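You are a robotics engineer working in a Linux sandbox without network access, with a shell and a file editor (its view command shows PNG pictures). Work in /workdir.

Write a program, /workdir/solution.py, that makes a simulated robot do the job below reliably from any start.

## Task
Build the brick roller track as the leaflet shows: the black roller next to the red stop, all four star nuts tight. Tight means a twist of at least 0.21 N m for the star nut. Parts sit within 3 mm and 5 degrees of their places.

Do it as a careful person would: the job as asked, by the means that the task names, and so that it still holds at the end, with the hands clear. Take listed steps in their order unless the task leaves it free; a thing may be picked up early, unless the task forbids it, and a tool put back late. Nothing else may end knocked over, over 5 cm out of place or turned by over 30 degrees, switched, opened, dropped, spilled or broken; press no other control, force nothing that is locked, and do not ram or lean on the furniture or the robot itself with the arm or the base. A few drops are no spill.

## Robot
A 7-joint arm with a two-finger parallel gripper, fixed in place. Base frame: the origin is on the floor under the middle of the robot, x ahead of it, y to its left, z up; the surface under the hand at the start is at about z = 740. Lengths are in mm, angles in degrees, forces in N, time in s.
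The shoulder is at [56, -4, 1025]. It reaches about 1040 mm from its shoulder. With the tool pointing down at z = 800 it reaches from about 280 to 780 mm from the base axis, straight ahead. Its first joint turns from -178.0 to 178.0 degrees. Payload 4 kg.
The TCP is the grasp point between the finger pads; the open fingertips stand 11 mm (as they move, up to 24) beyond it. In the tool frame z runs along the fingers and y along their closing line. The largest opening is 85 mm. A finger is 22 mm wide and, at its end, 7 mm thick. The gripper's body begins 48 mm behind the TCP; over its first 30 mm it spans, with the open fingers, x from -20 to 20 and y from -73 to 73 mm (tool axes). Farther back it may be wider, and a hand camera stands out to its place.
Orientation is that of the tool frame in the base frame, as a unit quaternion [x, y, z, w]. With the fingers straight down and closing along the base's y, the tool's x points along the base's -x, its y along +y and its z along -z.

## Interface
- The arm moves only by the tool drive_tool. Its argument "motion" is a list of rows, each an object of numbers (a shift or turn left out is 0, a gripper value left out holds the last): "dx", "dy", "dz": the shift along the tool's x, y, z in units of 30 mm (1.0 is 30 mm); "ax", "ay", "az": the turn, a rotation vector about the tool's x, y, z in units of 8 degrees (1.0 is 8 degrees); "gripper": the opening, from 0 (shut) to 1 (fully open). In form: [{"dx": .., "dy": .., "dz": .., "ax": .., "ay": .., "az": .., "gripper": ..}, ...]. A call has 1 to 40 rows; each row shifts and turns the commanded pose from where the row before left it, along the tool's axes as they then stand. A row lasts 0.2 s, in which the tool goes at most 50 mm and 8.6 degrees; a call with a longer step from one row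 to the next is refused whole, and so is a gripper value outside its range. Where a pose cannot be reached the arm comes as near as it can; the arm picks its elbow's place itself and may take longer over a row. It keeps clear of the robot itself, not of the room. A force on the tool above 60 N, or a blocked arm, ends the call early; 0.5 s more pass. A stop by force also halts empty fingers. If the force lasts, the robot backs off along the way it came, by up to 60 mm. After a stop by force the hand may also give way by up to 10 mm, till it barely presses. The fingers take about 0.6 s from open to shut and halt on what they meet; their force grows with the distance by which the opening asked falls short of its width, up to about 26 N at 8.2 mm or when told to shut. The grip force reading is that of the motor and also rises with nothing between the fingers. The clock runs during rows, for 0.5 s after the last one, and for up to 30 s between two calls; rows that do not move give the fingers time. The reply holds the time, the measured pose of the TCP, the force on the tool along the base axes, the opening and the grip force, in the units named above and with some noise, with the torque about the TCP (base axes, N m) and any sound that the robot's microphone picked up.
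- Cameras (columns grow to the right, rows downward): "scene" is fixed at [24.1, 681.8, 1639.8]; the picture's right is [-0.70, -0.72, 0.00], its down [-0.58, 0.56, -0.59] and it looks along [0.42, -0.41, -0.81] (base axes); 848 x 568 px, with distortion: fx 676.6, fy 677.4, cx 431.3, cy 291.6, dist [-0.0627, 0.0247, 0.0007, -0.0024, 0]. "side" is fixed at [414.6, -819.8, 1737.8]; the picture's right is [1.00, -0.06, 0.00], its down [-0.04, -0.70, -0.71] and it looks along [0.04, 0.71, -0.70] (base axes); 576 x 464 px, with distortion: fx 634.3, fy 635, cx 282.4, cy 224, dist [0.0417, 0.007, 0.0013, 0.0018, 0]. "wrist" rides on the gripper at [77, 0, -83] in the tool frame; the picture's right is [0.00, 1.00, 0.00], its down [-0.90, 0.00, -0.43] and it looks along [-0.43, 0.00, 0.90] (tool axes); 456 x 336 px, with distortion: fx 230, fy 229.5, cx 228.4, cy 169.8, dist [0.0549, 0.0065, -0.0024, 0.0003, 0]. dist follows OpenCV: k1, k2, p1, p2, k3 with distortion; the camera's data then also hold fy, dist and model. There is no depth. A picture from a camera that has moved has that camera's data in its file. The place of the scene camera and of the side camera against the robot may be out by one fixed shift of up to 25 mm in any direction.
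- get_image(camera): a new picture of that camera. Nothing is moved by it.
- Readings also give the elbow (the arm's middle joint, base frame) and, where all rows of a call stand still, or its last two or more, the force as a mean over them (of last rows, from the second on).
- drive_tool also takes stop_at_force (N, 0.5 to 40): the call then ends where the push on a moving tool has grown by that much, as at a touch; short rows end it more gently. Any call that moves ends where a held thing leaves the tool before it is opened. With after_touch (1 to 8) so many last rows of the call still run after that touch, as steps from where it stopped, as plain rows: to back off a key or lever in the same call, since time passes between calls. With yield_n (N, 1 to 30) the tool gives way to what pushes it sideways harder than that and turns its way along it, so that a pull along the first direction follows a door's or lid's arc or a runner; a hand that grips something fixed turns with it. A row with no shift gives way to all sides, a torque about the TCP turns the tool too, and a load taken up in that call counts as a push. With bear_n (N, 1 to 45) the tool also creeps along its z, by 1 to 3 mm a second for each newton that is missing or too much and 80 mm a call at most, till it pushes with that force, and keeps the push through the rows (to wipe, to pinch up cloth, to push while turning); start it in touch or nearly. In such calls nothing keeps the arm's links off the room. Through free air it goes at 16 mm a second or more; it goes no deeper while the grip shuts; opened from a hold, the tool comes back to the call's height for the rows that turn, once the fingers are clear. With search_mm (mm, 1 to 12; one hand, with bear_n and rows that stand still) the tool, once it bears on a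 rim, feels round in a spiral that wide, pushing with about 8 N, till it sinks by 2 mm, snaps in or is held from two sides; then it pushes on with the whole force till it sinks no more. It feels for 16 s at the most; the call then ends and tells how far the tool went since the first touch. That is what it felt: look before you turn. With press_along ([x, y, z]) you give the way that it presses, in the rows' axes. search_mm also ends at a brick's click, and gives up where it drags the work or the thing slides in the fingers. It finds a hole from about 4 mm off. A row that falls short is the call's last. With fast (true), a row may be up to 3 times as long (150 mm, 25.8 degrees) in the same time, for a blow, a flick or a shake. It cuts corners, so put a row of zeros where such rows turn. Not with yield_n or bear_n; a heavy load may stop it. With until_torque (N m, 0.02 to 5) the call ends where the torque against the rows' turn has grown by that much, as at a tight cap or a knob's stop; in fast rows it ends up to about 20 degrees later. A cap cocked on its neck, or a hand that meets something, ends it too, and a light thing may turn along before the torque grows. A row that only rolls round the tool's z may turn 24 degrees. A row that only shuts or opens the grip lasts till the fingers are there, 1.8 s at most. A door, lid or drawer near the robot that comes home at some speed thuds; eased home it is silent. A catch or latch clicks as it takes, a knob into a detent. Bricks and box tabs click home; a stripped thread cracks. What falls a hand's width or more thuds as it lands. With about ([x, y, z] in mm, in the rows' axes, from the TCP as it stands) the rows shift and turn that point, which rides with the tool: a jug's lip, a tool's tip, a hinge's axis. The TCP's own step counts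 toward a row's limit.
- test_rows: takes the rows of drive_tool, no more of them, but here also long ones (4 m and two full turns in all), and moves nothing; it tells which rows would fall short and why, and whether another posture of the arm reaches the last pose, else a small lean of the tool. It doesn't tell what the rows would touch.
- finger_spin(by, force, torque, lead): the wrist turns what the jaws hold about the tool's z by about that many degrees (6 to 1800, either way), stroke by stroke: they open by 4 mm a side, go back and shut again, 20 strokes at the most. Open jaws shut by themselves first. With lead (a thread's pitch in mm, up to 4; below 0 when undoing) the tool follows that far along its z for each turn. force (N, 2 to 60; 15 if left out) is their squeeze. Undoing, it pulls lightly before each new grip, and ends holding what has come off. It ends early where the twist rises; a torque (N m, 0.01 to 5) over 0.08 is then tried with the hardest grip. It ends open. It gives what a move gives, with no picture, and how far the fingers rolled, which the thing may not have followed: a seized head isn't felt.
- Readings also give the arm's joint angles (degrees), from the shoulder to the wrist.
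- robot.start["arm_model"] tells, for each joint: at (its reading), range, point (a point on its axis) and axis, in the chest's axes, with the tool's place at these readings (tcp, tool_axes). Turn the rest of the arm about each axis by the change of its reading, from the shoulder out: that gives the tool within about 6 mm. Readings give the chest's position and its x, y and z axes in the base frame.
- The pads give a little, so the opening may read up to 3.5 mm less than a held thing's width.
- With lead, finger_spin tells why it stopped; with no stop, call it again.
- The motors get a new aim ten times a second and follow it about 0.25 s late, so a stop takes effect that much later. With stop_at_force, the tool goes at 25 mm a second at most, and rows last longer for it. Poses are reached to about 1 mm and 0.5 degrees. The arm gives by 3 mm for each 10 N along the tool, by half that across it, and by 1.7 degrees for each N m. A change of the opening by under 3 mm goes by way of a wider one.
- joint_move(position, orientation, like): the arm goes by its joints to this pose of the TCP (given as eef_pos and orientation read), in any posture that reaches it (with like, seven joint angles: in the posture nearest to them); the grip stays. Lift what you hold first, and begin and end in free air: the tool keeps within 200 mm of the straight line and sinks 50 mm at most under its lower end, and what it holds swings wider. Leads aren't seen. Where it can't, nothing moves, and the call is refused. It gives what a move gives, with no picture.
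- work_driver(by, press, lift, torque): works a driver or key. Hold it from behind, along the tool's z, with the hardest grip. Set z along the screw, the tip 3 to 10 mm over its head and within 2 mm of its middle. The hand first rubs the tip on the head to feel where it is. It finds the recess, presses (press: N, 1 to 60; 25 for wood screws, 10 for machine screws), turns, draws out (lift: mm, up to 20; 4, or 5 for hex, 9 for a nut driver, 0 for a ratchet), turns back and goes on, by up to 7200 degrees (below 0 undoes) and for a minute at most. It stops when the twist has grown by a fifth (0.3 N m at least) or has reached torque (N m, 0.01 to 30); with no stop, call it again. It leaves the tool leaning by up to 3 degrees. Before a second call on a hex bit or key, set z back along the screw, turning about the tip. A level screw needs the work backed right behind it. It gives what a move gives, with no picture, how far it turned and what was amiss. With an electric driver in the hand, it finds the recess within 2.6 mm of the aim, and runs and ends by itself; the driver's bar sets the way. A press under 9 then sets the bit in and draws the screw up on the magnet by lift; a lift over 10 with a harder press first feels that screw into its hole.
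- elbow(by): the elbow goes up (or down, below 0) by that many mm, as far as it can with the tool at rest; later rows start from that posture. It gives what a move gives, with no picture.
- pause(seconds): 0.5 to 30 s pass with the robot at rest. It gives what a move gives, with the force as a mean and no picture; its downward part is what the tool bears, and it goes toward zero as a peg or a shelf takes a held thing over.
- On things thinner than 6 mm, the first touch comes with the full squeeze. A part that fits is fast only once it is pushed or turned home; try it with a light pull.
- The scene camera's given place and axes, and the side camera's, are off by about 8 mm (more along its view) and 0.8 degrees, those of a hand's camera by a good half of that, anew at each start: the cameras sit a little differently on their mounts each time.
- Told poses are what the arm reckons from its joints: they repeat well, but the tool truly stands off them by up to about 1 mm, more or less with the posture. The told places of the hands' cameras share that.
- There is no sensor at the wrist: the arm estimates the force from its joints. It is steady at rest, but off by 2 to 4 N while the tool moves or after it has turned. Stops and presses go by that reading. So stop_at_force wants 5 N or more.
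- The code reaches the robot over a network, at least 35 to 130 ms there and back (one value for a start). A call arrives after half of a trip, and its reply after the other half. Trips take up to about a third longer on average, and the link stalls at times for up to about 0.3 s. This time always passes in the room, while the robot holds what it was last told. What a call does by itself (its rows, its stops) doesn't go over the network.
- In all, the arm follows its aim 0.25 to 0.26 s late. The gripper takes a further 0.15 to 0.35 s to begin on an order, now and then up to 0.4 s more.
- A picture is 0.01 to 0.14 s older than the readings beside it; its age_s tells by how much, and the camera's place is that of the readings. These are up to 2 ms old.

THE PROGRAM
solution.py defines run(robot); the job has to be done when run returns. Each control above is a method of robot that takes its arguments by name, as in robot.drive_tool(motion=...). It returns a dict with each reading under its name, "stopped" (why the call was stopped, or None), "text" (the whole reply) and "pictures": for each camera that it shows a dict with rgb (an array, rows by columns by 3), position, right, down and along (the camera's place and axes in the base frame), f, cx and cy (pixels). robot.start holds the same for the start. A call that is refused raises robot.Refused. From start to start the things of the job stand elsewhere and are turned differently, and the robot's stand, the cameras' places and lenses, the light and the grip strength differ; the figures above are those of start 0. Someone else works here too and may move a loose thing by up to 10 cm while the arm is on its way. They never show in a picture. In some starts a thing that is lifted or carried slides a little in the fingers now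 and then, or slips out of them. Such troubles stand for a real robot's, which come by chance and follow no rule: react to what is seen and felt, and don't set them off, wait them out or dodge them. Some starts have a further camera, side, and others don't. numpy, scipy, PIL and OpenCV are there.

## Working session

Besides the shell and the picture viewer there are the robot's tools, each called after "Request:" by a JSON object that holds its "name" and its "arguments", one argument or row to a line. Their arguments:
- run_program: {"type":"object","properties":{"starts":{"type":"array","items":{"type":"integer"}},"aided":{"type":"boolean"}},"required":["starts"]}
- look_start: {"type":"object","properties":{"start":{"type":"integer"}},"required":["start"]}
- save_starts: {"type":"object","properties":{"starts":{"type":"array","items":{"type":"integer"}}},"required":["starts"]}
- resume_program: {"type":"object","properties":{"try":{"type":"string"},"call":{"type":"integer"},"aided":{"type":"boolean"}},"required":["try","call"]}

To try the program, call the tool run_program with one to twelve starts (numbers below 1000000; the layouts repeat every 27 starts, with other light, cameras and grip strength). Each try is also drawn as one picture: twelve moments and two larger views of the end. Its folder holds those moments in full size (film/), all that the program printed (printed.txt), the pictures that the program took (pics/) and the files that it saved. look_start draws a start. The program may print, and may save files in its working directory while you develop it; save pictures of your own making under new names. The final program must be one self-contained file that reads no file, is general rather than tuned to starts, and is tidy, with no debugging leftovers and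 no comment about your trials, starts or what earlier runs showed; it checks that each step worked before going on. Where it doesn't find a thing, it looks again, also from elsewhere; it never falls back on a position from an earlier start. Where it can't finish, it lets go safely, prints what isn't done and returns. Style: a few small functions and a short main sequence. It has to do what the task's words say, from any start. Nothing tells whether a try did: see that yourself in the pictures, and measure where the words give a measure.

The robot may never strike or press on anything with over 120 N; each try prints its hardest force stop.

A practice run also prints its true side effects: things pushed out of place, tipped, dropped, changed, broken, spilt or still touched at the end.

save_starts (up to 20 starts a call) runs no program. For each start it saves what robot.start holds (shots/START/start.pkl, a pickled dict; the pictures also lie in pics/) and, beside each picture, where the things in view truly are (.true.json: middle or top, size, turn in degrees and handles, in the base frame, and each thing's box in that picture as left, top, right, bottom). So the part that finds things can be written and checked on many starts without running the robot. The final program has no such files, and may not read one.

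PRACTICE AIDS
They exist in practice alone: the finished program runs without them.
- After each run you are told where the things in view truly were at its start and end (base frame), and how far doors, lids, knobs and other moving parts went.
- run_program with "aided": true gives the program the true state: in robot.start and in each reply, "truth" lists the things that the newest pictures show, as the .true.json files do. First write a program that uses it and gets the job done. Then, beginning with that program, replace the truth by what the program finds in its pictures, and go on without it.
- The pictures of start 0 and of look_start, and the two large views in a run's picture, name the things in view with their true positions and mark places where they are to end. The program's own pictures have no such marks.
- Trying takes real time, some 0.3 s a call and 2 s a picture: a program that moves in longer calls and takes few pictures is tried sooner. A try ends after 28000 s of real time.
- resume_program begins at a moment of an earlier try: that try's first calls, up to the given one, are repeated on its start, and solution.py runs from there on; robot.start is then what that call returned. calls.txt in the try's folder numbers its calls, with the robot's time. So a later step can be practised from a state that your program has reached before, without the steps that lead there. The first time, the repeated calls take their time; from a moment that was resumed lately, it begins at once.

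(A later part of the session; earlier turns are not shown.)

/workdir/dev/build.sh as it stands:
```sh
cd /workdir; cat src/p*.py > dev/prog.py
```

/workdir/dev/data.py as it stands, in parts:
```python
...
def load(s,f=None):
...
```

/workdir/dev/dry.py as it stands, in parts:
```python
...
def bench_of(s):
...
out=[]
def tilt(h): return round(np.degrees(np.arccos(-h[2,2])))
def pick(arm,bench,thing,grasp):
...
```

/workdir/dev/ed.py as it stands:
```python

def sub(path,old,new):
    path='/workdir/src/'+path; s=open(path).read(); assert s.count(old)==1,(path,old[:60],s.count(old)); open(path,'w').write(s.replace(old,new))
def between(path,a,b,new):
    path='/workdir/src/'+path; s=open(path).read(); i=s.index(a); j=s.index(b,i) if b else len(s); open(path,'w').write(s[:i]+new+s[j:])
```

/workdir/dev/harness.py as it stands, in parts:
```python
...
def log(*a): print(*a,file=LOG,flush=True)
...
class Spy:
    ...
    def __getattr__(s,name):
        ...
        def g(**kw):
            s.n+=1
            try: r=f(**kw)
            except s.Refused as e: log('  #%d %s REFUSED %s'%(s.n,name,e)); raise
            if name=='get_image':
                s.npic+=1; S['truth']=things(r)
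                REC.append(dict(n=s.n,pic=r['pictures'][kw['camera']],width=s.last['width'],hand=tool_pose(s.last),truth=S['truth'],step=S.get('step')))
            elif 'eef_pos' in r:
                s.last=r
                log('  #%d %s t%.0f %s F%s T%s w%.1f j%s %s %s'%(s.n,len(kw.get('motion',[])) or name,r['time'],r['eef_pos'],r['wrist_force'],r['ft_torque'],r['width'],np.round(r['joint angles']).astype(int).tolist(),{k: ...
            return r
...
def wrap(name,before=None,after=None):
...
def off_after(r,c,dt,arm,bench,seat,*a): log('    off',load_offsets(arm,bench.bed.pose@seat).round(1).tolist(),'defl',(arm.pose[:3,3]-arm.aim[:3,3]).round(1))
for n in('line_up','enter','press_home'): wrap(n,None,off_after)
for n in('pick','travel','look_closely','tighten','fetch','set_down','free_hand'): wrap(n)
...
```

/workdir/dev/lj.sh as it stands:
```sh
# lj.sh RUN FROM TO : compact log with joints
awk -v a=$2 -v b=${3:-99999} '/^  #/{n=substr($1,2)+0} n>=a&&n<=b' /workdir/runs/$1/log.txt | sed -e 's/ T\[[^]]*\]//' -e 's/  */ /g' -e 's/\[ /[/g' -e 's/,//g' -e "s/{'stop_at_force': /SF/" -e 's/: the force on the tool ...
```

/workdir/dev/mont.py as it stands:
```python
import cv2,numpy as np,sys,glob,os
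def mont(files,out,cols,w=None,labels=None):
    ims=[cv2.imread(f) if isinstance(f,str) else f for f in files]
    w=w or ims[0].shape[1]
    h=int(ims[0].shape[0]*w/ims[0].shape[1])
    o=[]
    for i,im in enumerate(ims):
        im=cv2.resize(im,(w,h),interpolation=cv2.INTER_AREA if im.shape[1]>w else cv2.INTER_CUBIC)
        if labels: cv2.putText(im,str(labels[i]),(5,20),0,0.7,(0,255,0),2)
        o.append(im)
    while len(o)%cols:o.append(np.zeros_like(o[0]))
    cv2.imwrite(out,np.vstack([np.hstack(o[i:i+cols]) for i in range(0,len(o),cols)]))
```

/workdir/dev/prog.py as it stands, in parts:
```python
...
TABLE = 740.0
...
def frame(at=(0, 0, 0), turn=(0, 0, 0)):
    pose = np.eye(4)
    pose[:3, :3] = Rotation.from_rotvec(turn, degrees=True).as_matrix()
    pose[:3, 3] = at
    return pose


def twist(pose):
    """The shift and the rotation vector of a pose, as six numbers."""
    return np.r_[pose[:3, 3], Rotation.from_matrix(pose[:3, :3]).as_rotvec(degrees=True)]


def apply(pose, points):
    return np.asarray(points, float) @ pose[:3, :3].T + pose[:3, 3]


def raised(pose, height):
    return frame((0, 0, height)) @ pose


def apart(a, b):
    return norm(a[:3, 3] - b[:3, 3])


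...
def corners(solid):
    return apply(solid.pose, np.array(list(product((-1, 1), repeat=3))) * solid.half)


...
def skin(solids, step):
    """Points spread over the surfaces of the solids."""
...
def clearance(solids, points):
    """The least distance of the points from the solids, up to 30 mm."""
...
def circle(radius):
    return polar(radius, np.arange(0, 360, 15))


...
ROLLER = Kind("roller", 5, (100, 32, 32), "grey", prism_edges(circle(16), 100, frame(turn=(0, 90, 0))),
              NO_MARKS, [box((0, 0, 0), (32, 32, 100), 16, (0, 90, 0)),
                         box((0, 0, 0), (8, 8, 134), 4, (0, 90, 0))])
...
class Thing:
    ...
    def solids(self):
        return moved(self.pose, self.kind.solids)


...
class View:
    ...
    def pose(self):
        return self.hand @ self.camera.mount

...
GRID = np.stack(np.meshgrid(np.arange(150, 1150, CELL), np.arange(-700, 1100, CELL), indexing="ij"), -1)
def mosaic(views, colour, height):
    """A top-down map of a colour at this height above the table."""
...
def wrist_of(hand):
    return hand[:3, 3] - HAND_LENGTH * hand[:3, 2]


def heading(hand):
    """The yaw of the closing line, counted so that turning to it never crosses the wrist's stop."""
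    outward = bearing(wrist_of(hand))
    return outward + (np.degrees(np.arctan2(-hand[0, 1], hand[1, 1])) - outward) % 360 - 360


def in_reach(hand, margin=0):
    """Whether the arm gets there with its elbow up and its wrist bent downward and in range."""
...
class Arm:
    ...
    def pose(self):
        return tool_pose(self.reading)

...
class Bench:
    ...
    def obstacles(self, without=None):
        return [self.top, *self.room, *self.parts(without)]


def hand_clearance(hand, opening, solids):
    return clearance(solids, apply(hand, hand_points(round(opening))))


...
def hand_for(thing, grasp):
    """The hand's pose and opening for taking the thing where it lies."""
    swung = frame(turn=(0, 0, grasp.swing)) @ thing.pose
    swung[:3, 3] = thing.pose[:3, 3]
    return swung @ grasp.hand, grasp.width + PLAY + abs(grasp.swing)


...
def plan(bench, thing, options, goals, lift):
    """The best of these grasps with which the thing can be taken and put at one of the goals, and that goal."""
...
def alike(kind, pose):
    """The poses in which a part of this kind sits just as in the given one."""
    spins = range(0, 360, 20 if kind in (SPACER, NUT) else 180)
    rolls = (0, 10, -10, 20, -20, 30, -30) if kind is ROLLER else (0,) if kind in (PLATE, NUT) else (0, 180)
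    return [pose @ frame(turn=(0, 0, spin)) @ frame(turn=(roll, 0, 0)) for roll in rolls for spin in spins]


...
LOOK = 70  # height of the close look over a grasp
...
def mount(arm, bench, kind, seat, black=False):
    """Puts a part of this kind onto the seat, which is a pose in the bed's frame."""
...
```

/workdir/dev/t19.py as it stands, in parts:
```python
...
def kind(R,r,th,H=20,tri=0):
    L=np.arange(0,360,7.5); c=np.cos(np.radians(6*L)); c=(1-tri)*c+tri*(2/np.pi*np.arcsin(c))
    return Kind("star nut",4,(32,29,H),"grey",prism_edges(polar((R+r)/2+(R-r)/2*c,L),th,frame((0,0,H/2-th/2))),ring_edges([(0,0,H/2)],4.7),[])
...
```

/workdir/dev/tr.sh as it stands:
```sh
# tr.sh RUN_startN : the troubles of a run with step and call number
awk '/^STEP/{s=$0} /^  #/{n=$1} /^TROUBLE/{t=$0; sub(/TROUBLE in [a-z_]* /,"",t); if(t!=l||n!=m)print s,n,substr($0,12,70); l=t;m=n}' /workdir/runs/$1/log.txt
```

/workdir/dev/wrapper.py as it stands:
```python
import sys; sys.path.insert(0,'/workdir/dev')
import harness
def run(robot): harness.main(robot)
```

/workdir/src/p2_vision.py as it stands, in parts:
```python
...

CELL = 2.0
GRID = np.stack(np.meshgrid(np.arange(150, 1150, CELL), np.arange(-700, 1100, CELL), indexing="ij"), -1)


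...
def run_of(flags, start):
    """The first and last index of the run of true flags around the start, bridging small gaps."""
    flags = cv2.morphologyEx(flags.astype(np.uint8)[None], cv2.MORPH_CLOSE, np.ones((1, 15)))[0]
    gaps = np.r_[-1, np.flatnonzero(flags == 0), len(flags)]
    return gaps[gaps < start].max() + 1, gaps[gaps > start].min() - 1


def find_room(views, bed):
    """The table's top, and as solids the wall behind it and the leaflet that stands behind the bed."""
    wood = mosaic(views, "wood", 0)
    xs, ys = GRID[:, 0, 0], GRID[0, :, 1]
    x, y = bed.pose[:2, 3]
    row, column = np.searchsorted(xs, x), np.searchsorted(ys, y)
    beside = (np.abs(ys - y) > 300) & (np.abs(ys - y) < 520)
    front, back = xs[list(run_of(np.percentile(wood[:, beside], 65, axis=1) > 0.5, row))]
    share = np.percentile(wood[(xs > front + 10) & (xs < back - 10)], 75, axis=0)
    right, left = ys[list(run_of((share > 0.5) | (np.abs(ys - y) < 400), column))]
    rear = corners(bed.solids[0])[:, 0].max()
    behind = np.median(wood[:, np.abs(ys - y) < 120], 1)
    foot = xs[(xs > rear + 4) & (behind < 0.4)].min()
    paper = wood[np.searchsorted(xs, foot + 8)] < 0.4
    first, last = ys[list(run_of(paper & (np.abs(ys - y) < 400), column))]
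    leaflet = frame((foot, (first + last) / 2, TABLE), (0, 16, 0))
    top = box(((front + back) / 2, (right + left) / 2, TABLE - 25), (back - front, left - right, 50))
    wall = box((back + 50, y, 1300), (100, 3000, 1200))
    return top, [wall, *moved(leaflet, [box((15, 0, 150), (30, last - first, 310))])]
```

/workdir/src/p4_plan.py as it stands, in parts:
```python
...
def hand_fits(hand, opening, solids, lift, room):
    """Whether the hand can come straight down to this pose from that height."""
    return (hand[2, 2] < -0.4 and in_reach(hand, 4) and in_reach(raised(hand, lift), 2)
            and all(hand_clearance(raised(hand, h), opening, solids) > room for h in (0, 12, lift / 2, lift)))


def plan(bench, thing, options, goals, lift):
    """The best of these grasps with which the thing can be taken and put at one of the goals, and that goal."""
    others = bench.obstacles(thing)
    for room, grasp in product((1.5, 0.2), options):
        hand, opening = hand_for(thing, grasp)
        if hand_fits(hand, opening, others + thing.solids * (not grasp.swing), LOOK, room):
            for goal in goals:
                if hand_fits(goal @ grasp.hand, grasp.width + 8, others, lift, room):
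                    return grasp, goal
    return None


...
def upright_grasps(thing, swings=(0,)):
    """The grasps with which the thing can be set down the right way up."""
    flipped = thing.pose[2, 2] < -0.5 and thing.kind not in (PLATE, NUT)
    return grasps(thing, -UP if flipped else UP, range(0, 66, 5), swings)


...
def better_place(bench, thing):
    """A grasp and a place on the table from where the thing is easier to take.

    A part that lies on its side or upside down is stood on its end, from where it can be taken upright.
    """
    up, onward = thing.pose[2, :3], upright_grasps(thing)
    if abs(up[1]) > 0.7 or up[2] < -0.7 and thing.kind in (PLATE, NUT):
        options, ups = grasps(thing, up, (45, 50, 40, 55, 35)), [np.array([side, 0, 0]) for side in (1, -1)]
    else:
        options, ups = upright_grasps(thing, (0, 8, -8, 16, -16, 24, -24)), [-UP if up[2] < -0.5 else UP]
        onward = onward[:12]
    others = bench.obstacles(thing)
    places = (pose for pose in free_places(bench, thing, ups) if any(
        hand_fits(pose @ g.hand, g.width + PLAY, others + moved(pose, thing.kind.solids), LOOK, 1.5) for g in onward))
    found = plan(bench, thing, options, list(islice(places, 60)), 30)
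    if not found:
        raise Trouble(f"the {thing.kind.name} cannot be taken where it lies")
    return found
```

```bash
cd /workdir; sh dev/lj.sh 027_start15 213 226; sh dev/lj.sh 027_start15 296 306;  sh dev/tr.sh 027_start8 | head -3; n=$(grep "STEP.*rear keeper" runs/027_start8/log.txt | cut -d' ' -f2); sh dev/lj.sh 027_start8 $n $((n+14))
```

```text
 #213 4 t300 [538.9 283.3 881.2] F[-0.1 0.4 -0.8] w24.1 j[67 79 91 51 -46 104 -97] 
STEP 213 rear keeper bar
 plan 0.0s NONE keeper bar [574.27 781.97 745. ]
 plan 0.0s keeper bar [574.27 781.97 745. ] cost 81 tilt 65/65 swing 24 head -182/-160 hold [-6.77 0. 25.95]
 #214 23 t305 [553.5 774.4 833.3] F[0.9 -1.1 1.0] w52.0 j[85 94 91 32 -42 37 -59] 
 fit bar q1.00 d [3.4 -2.6 0. 0. 0. 0.2] at [577.7 779.4 745. ] 177.9 err [0.7 0.4 0. ]
 #216 3 t306 [557.7 771.2 792.0] F[0.9 -0.1 -0.3] w52.0 j[84 98 92 29 -41 37 -63] 
 fit bar q1.00 d [0.1 -0.2 0. 0. 0. -0.1] at [577.8 779.2 745. ] 177.9 err [0.8 0.2 0. ]
 #218 4 t309 [559.2 771.5 762.2] F[-1.0 -1.3 -0.3] w52.0 j[82 101 94 25 -40 38 -69] SF12} 
 fit bar q0.98 d [0. -0.1 0. 0. 0. -0. ] at [577.8 779.1 745. ] 177.9 err [0.8 0.1 0. ]
 #220 1 t310 [559.6 771.9 766.1] F[-1.3 -1.7 2.3] w16.0 j[82 100 94 25 -39 38 -69] 
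 #221 5 t312 [559.0 771.7 802.1] F[0.2 -1.0 -2.4] w16.0 j[84 97 94 30 -43 37 -62] 
 fit bar hand q1.00 d [0. -0.1 -0.2 -0. -1.4 0.6] at [577.9 779.4 784.6] -157.5 err [-0.1 0.4 3.6]
TROUBLE in travel no clear way for the hand
TROUBLE in set_down no clear way for the hand
TROUBLE in fetch no clear way for the hand
 #223 6 t315 [559.3 771.7 832.0] F[-1.2 -1.1 -1.0] w16.0 j[85 95 92 32 -43 37 -59] SF20} 
 #224 1 t316 [559.3 771.7 831.9] F[-1.1 -1.0 -0.8] w16.0 j[85 95 92 32 -43 37 -59] 
 #225 1 t317 [559.3 772.0 832.5] F[-1.1 -0.8 0.5] w24.1 j[85 95 92 31 -43 37 -59] 
 #226 4 t318 [559.5 771.7 892.1] F[-0.7 -0.1 1.1] w24.1 j[85 89 90 33 -42 39 -53] 
 #297 4 t446 [536.6 420.3 958.2] F[2.0 0.3 -0.4] w85.3 j[-6 88 -116 94 -83 -76 165] 
 #299 16 t450 [514.6 488.0 1010.1] F[0.4 2.1 -0.5] w85.3 j[36 63 -82 49 -90 -104 83] 
 #301 5 t452 [544.0 479.8 999.7] F[-0.3 2.5 0.0] w85.3 j[36 67 -87 24 -97 -107 104] 
 #303 17 t454 [554.3 484.1 996.0] F[0.9 1.2 1.2] w85.3 j[50 69 -80 2 -88 -109 89] 
 fit bed q0.86 d [1.5 1.2 0. 0. 0. -0.1] at [601.5 294.6 744. ] -88.5 err [0.5 1.6 0. ]
STOCK 6.1s [('rail' 588 624 747 9) ('rail' 557 -31 747 0) (' bar' 564 507 745 23) ('acer' 779 -66 750 0) ('acer' 599 704 750 1) ('acer' 408 495 750 -1
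 plan 0.0s keeper bar [564.25 506.63 745. ] cost 3 tilt 30/30 swing 0 head -157/-89 hold [-26.36 -0. 11.63]
 #305 17 t464 [423.9 658.2 955.7] F[2.0 -0.2 -0.9] w27.9 j[24 80 -102 70 -90 -64 148] 
 fit bar q0.00 d [-0. -0. 0. 0. 0. -0.] at [564.2 506.6 745. ] 22.5 err [-0.8 3.6 0. ]
TROUBLE in look_closely the keeper bar is not where it was seen
TROUBLE in pick the keeper bar is not where it was seen
TROUBLE in fetch the keeper bar is not where it was seen
STEP 211 rear keeper bar #224 set_down stopped in row 16: the force on the tool passed its limit at 
STEP 211 rear keeper bar #388 persist too many tries
 #211 4 t300 [487.0 196.5 881.2] F[0.2 -1.7 -0.9] w24.0 j[-36 56 -74 106 38 44 44] 
STEP 211 rear keeper bar
 plan 0.0s NONE keeper bar [504.13 684.55 745. ]
 plan 0.0s keeper bar [504.13 684.55 745. ] cost 15 tilt 40/40 swing 8 head -187/-200 hold [-7.54 0. 22.95]
 #212 18 t306 [494.4 684.5 838.7] F[-1.8 -1.0 -0.1] w36.0 j[76 78 32 22 7 69 -74] 
 fit bar q1.00 d [-0.2 -1.1 0. 0. 0. -0. ] at [503.9 683.4 745. ] 172.6 err [0.9 -0.6 0. ]
 #214 3 t307 [495.1 683.7 797.9] F[-1.3 -1.3 1.0] w36.0 j[76 80 32 24 8 65 -76] 
 fit bar q1.00 d [0.1 0.2 0. 0. 0. 0.1] at [504. 683.6 745. ] 172.6 err [1. -0.4 0. ]
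 #216 5 t309 [494.8 683.3 766.5] F[-0.6 0.8 0.5] w36.0 j[76 83 32 23 8 63 -77] SF12} 
 fit bar q1.00 d [-0.4 -0.2 0. 0. 0. -0. ] at [503.6 683.4 745. ] 172.6 err [0.6 -0.6 0. ]
 #218 1 t310 [494.8 683.1 767.3] F[-0.8 0.4 0.4] w16.0 j[76 83 32 23 8 63 -77] 
 #219 5 t312 [495.3 683.0 806.3] F[0.1 0.9 -2.7] w16.0 j[76 79 31 24 8 66 -75] 
 fit bar hand q1.00 d [-0. 0. 0.6 -0. -0.1 -0.1] at [504.2 683.1 784.5] -179.5 err [0.2 -0.9 0.5]
 #221 34 t315 [494.8 681.1 944.7] F[1.1 1.6 -2.5] w16.0 j[72 76 33 3 4 86 -67] 
 fit bar hand q0.84 d [-0. 0. 0.3 -0. 0.1 -0.1] at [503.8 681.2 922.6] -179.4 err [0.8 -0.8 -0.4]
 #223 40 t324 [494.9 92.7 843.0] F[0.3 1.5 -2.8] w16.0 j[69 42 57 140 23 -21 -66] 
 #224 29 t328 [504.6 -97.2 828.1] F[1.4 1.6 -1.9] w16.4 j[-7 34 8 144 5 -39 -4] stopped in row 16
TROUBLE in set_down stopped in row 16
TROUBLE in fetch stopped in row 16
 #225 6 t330 [505.0 -96.1 858.7] F[-1.3 0.5 -2.9] w16.4 j[-6 27 8 142 5 -31 -4] SF20} 
```

```bash
cd /workdir/dev && python3 - <<'E'
from ed import *
sub('p4_plan.py','upright_grasps(thing, (0, 8, -8, 16, -16, 24, -24))','upright_grasps(thing, range(-40, 41, 8))')
sub('p4_plan.py','''        if hand_fits(hand, opening, others + thing.solids * (not grasp.swing), LOOK, room):
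''','''        if hand_fits(hand, opening, others + thing.solids * (not grasp.swing), LOOK, room) and (
                not grasp.swing or clearance(others[1:], apply(hand @ inv(grasp.hand), skin(thing.kind.solids, 8))) > 3):
''')
E
sh build.sh; sed -i 's/np.arccos(-h\[2,2\])/np.arccos(min(1,-h[2,2]))/' dry.py; python3 dry.py 8 12 14 15 | sed -e 's/ro10 //g' -e 's/nu10 //g' | cut -c1-230; python3 - <<'E'
s=open('/workdir/dev/harness.py').read()
s=s.replace("""            elif 'eef_pos' in r:""","""            elif name=='test_rows':
                if 'would fall short' in r: log('  #%d test'%s.n,r['would fall short'][-150:][:110])
            elif 'eef_pos' in r:""")
s=s.replace("for n in('line_up','enter','press_home'): wrap(n,None,off_after)","""for n in('enter','press_home'): wrap(n,None,off_after)
def cal_after(r,m0,dt,views,th): log('CAL %.1fs'%dt,len(views),len(th),twist(inv(m0)@views[0].camera.mount).round(2),th[0].pose[:2,3].round(1))
wrap('calibrate',lambda v,t:v[0].camera.mount.copy(),cal_after)
wrap('unwind',lambda *a:log('UNWIND'))
wrap('line_up',lambda *a:log('    lineup'))""")
open('/workdir/dev/harness.py','w').write(s)
E
cp wrapper.py ../solution.py
```

```text
8  3s pl10 pl10 st10 ba10 ba40s8 ->[386, -152, 745] ba35 sp10 sp10 sp10 sp10 ra10 ra45 T10 T10 T10 nu20 T10
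12  4s pl10 pl0s-8 ->[549, -228, 760] pl10 st10 ba15 ba35 sp10 sp15 sp10 sp15 ra10 ra55 T10 nu15 T20 nu25 T10 nu40 T10
14  4s pl15 pl10 st10 ba10 ba35 sp10 sp10 sp45 sp45 ->[502, -310, 750] sp10 ra10 ra45 T10 T10 T10 nu30 T10
15 ['star nut'] 28s pl10 pl10 st10 ba15 ba45s40 ->[549, -228, 745] U ba35 sp10 sp10 sp15 sp35 ra10 ra45 T10 nu25 T10 !!star nut 3: the star nut cannot be taken where it lies
```

```bash
cd /workdir/dev && cat > t23.py <<'E'
from dry import *
import json
for s in range(27):
    b=bench_of(s)
    print(s,[(t.kind.name[-3:],*t.pose[:2,3].round().astype(int).tolist(),round(norm(t.pose[:2,3]-SHOULDER[:2]))) for t in b.loose if norm(t.pose[:2,3]-SHOULDER[:2])>(880 if t.kind in (NUT,SPACER) else 780)],end='; ')
b=bench_of(15); print(b.room[:2])
t=max((t for t in b.loose if t.kind is NUT),key=lambda t:apart(t.pose,frame(SHOULDER)))
for g in upright_grasps(t):
    h,o=hand_for(t,g)
    if norm(wrist_of(h)-SHOULDER)<735: print(tilt(h),round(heading(h)),'span %.0f'%norm(wrist_of(h)-SHOULDER),in_reach(h,4),in_reach(raised(h,70),2),'clr %.1f %.1f'%(hand_clearance(h,o,b.obstacles(t)),hand_clearance(h,o,t.solids)))
E
python3 t23.py | head -30
```

```text
0 [('cer', 720, 634, 915), ('nut', 651, 734, 942)]; 1 [('ail', 664, 500, 784)]; 2 [('cer', 720, 594, 888)]; 3 [('ail', 444, 723, 818), ('bar', 601, 566, 783), ('cer', 596, 722, 899)]; 4 []; 5 [('nut', 651, 687, 907)]; 6 [('nut', 626, 696, 897)]; 7 [('cer', 756, 598, 918), ('nut', 769, 651, 962)]; 8 [('bar', 504, 684, 816)]; 9 []; 10 [('ail', 587, 664, 848), ('nut', 588, 804, 962)]; 11 [('ail', 512, 642, 785), ('bar', 486, 682, 805), ('nut', 640, 731, 933)]; 12 [('ail', 669, 602, 856), ('nut', 643, 702, 913)]; 13 []; 14 [('cer', 631, 740, 934), ('cer', 753, 651, 951)]; 15 [('ail', 587, 622, 815), ('bar', 542, 782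, 919), ('cer', 599, 701, 884)]; 16 [('cer', 753, 560, 891)]; 17 [('nut', 749, 609, 919)]; 18 [('nut', 774, 543, 897)]; 19 []; 20 []; 21 []; 22 [('nut', 638, 697, 906)]; 23 []; 24 [('nut', 710, 641, 913)]; 25 [('ail', 604, 579, 795), ('cer', 617, 732, 920)]; 26 [('ate', 616, 593, 813), ('ail', 647, 525, 787)]; [Solid(pose=array([[   1.  ,    0.  ,    0.  ,  896.  ],
       [   0.  ,    1.  ,    0.  ,  292.66],
       [   0.  ,    0.  ,    1.  , 1300.  ],
       [   0.  ,    0.  ,    0.  ,    1.  ]]), half=array([  50., 1500.,  600.]), radius=0), Solid(pose=array([[  0.96,   0.  ,   0.28, 781.76],
       [  0.  ,   1.  ,   0.  , 266.  ],
       [ -0.28,   0.  ,   0.96, 880.05],
       [  0.  ,   0.  ,   0.  ,   1.  ]]), half=array([ 15., 252., 155.]), radius=0)]
20 -129 span 730 False False clr 5.3 6.0
20 -114 span 731 False False clr 5.3 6.0
25 -159 span 734 False False clr 5.3 6.0
25 -144 span 714 True True clr 5.3 6.0
25 -129 span 704 True True clr 5.3 6.0
25 -114 span 705 True True clr 5.3 6.0
25 -99 span 717 True True clr 5.3 6.0
30 -159 span 715 True True clr 5.2 6.0
30 -144 span 691 True True clr 5.2 6.0
30 -129 span 679 True True clr 5.2 6.0
30 -114 span 680 True True clr 5.2 6.0
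30 -99 span 694 True True clr 5.2 6.0
30 -84 span 720 True True clr 5.2 6.0
35 -159 span 698 True True clr 5.2 6.0
35 -144 span 670 True True clr 5.2 6.0
35 -129 span 655 True True clr 5.2 6.0
35 -114 span 657 True True clr 5.2 6.0
35 -99 span 674 True True clr 5.2 6.0
35 -84 span 704 True True clr 5.2 6.0
40 -174 span 728 False False clr 5.1 6.0
40 -159 span 683 True True clr 5.1 6.0
40 -144 span 650 True True clr 5.1 6.0
40 -129 span 634 True True clr 5.1 6.0Exception ignored on flushing sys.stdout:
BrokenPipeError: [Errno 32] Broken pipe
```

```bash
cd /workdir/dev && cat > t23.py <<'E'
from dry import *
b=bench_of(15); print([(t.kind.name[-3:],*t.pose[:3,3].round().astype(int).tolist()) for t in b.loose if t.kind in (NUT,SPACER)]); print(b.top)
t=[t for t in b.loose if t.kind is NUT]
for x in t: print(x.pose.round(2)[2], plan(b,x,upright_grasps(x),alike(NUT,b.bed.pose@frame((*STUDS[2],104.5))),15) is not None)
E
python3 t23.py | head -30
```

```text
[('cer', 516, 129, 750), ('cer', 409, 492, 750), ('cer', 777, -68, 750), ('cer', 599, 701, 750), ('nut', 519, 703, 750), ('nut', 743, 16, 750), ('nut', 570, -90, 750)]
Solid(pose=array([[  1.,   0.,   0., 597.],
       [  0.,   1.,   0., 261.],
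       [  0.,   0.,   1., 715.],
       [  0.,   0.,   0.,   1.]]), half=array([249., 579.,  25.]), radius=0)
[  0.    0.    1.  749.5] True
[  0.    0.    1.  749.5] False
[  0.    0.    1.  749.5] True
```

```bash
cd /workdir; for s in 1 3 11 15 19; do grep STOCK runs/027_start$s/log.txt | awk '{print}' | head -3 | python3 -c "
import sys,re
for l in sys.stdin: print($s,re.findall(r\"' nut', (-?\d+, -?\d+)\",l), len(re.findall('acer',l)))"; done; python3 -c "
import cv2
im=cv2.imread('shots/15/pics/000_side.png'); cv2.imwrite('dev/a.png',cv2.resize(im,None,fx=2,fy=2,interpolation=cv2.INTER_CUBIC))"
```

```text
1 ['702, 603', '857, 535', '580, -303', '714, -309'] 4
1 ['857, 534', '702, 603', '580, -303', '714, -310'] 4
3 ['541, 624', '665, 748', '643, -77', '565, -82'] 4
3 ['664, 749', '540, 624', '643, -77', '565, -81'] 4
11 ['641, 732', '552, 815', '453, -192', '711, -150'] 4
11 ['640, 730', '551, 814', '711, -151', '453, -193'] 3
11 ['642, 732', '552, 816', '712, -151', '453, -193'] 0
15 ['737, 714', '517, 704', '571, -89', '744, 17'] 4
15 ['736, 714', '517, 703', '570, -89', '743, 17'] 4
15 ['518, 704', '572, -89', '739, 715', '744, 17'] 4
19 ['801, 611', '606, 675', '703, -181', '448, -171'] 4
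19 ['802, 611', '606, 674', '703, -182', '447, -171'] 4
```

View /workdir/dev/a.png

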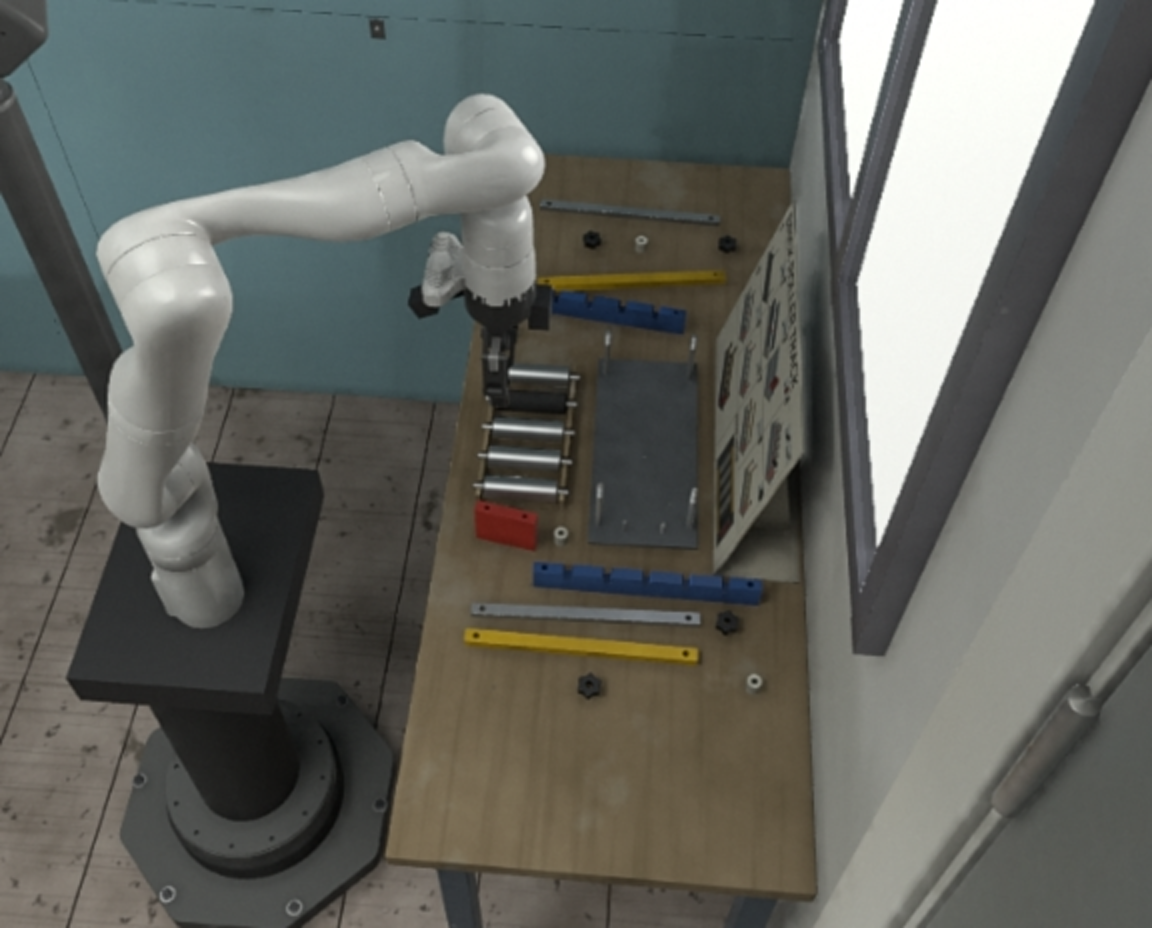

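```bash
cd /workdir/dev && cat > t23.py <<'E'
from dry import *
for s in range(27):
    b=bench_of(s); L=b.room[1]; y=b.bed.pose[1,3]; ry=np.mean([t.pose[1,3] for t in b.loose if t.kind is ROLLER])
    print(s,'%.0f %.0f (%.0f)'%(L.pose[1,3]-L.half[1]-y,L.pose[1,3]+L.half[1]-y,ry-y),end=' | ')
E
python3 t23.py; python3 - <<'E'
from data import *
cam,V,tr=load(15); S=V['survey']
ims=[]
pts=np.dstack([GRID,np.full(GRID.shape[:2],TABLE)])
w=mosaic(S,'wood',0)
from mont import mont
mont([cv2.resize(v.rgb[:,:,::-1],None,fx=1.5,fy=1.5) for v in S[1:3]]+[cv2.cvtColor((w[100:400,250:750][::-1,::-1]*255).astype(np.uint8),cv2.COLOR_GRAY2BGR)],'a.png',3,520)
E
```

```text
0 -210 216 (1) | 1 -218 204 (-19) | 2 -174 252 (1) | 3 -42 306 (29) | 4 -191 235 (9) | 5 -210 212 (-10) | 6 -220 202 (-24) | 7 -158 262 (16) | 8 -190 236 (22) | 9 -101 327 (29) | 10 -118 222 (14) | 11 -210 212 (2) | 12 -237 187 (-21) | 13 -211 213 (1) | 14 -195 229 (14) | 15 -279 225 (9) | 16 -244 178 (-20) | 17 -127 305 (-14) | 18 -224 204 (-21) | 19 -211 213 (1) | 20 -264 158 (-35) | 21 -221 261 (0) | 22 -83 211 (1) | 23 -194 228 (17) | 24 -190 234 (23) | 25 -208 220 (0) | 26 -211 213 (0) | 
```

View /workdir/dev/a.png

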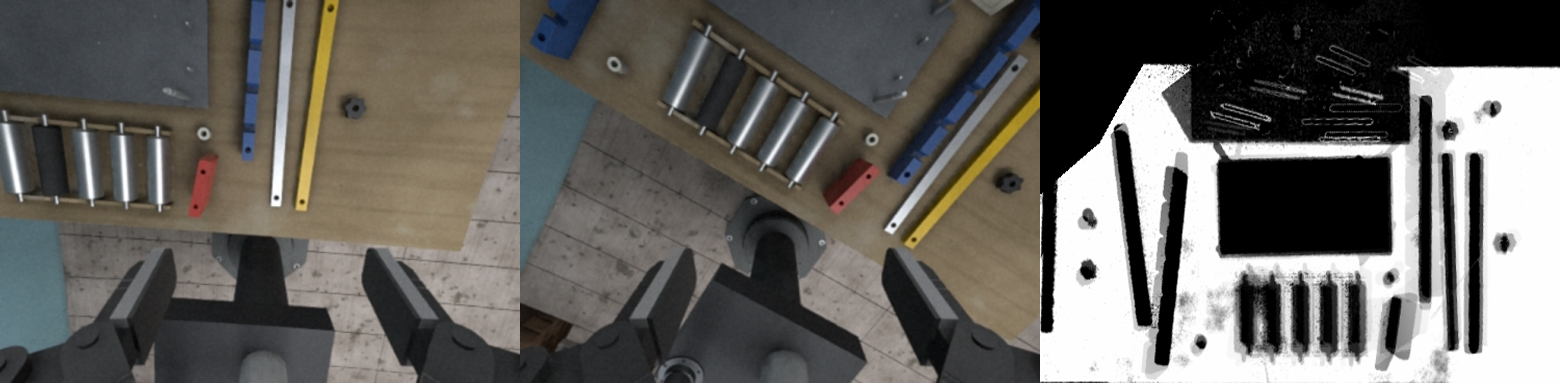

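```bash
cd /workdir/dev && python3 - <<'E'
from ed import *
sub('p2_vision.py','''    paper = wood[np.searchsorted(xs, foot + 8)] < 0.4
    first, last = ys[list(run_of(paper & (np.abs(ys - y) < 400), column))]
    leaflet = frame((foot, (first + last) / 2, TABLE), (0, 16, 0))
''','''    paper = 0.5 - wood[(xs > foot + 3) & (xs < foot + 15)].mean(0)
    pattern = np.pad(np.ones(int(LEAFLET_WIDTH / CELL)), 6, constant_values=-3)
    match = np.where(np.abs(ys - y) < 250, np.convolve(paper, pattern, "same"), -np.inf)
    leaflet = frame((foot, ys[match.argmax()], TABLE), (0, 16, 0))
''')
sub('p2_vision.py','(30, last - first, 310)','(30, LEAFLET_WIDTH + 6, 310)')
sub('p2_vision.py','CELL = 2.0\n','CELL = 2.0\nLEAFLET_WIDTH = 420\n')
E
sh build.sh; cat > t24.py <<'E'
from dry import *
from mont import mont
ims=[]
for s in range(27):
    b=bench_of(s); cam,V,tr=load(s); S=V['survey']; top,room=find_room(S,b.bed); L=room[1]; y=b.bed.pose[1,3]
    print(s,'%.0f %.0f x%.0f'%(L.pose[1,3]-L.half[1]-y,L.pose[1,3]+L.half[1]-y,L.pose[0,3]-b.bed.pose[0,3]),end=' | ')
    f=f'/workdir/data/bench{s}.pkl'; d=pickle.load(open(f,'rb')); pickle.dump((d[0],top,room,d[3]),open(f,'wb'))
    if s in(3,10,21,22,9,17):
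        w=cv2.cvtColor((mosaic(S,'wood',0)*255).astype(np.uint8),cv2.COLOR_GRAY2BGR)
        for c in corners(L):
            if c[2]<760: cv2.circle(w,(int((c[1]+700)/2),int((c[0]-150)/2)),3,(0,0,255),-1)
        ims.append(np.ascontiguousarray(w[200:420,250:750][::-1,::-1]))
mont(ims,'a.png',3,500)
E
python3 t24.py
```

```text
0 -59 367 x136 | 1 -219 207 x161 | 2 -177 249 x150 | 3 -161 265 x157 | 4 -188 238 x159 | 5 -373 53 x136 | 6 -223 203 x163 | 7 -167 259 x163 | 8 -185 241 x159 | 9 -102 324 x169 | 10 -209 217 x158 | 11 -209 217 x145 | 12 -238 188 x157 | 13 -212 214 x156 | 14 -198 228 x163 | 15 -206 220 x159 | 16 -241 185 x161 | 17 -130 296 x166 | 18 -75 351 x137 | 19 -204 222 x166 | 20 -269 157 x168 | 21 -220 206 x160 | 22 -84 342 x137 | 23 -379 47 x136 | 24 -191 235 x156 | 25 -209 217 x154 | 26 -42 384 x135 | 
```

View /workdir/dev/a.png

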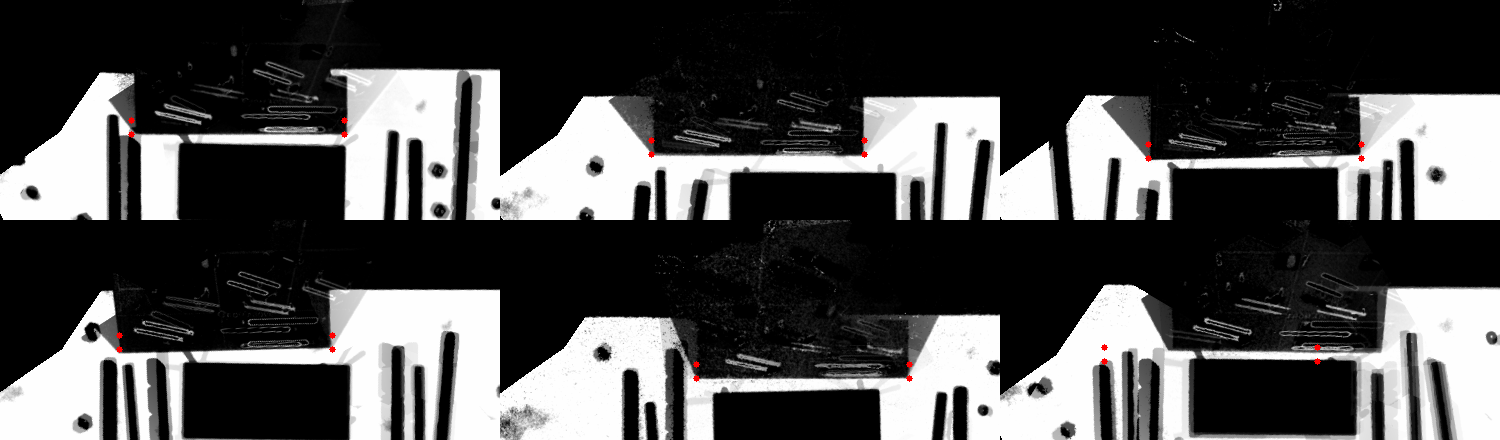

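```bash
cd /workdir/dev && python3 - <<'E'
from ed import *
sub('p2_vision.py','''    rear = corners(bed.solids[0])[:, 0].max()
    behind = np.median(wood[:, np.abs(ys - y) < 120], 1)
    foot = xs[(xs > rear + 4) & (behind < 0.4)].min()
''','''    fall = -np.gradient(np.median(wood[:, np.abs(ys - y) < 120], 1))
    foot = xs[np.argmax(fall * (xs > x + 70) * (xs < x + 160))]
''')
E
sh build.sh; python3 t24.py; python3 dry.py 15 22 3 10| sed -e 's/ro10 //g' -e 's/nu10 //g' | cut -c1-230
```

```text
0 -215 211 x156 | 1 -219 207 x159 | 2 -177 249 x148 | 3 -163 263 x155 | 4 -188 238 x157 | 5 -213 213 x160 | 6 -225 201 x161 | 7 -167 259 x159 | 8 -185 241 x157 | 9 -102 324 x165 | 10 -209 217 x158 | 11 -209 217 x143 | 12 -238 188 x155 | 13 -212 214 x154 | 14 -198 228 x161 | 15 -206 220 x157 | 16 -243 183 x159 | 17 -130 296 x164 | 18 -235 191 x163 | 19 -206 220 x164 | 20 -269 157 x168 | 21 -218 208 x158 | 22 -208 218 x155 | 23 -193 233 x164 | 24 -191 235 x154 | 25 -203 223 x152 | 26 -214 212 x157 | 15 ['star nut'] 3s pl10 pl10 st10 ba15 ba45s40 ->[549, -228, 745] U ba35 sp10 sp10 sp15 sp35 ra10 ra45 T10 T10 nu25 T10 !!star nut 4: no star nut was found
22  2s pl10 pl10 st10 ba15 ba35 sp10 sp10 sp10 sp10 ra10 ra45 T10 T10 nu20 T10 nu35 T10
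3 ['star nut'] 3s pl10 pl10 st10 ro5 ba15 ba35 sp10 sp10 sp10 sp35 ra10 ra40 T10 T10 nu15 T10 !!star nut 4: no star nut was found
10  2s pl10 pl10 st10 ba10 ba35 sp10 sp10 sp10 sp15 ra10 ra45 T10 T10 nu25 T10 nu50 T10
```

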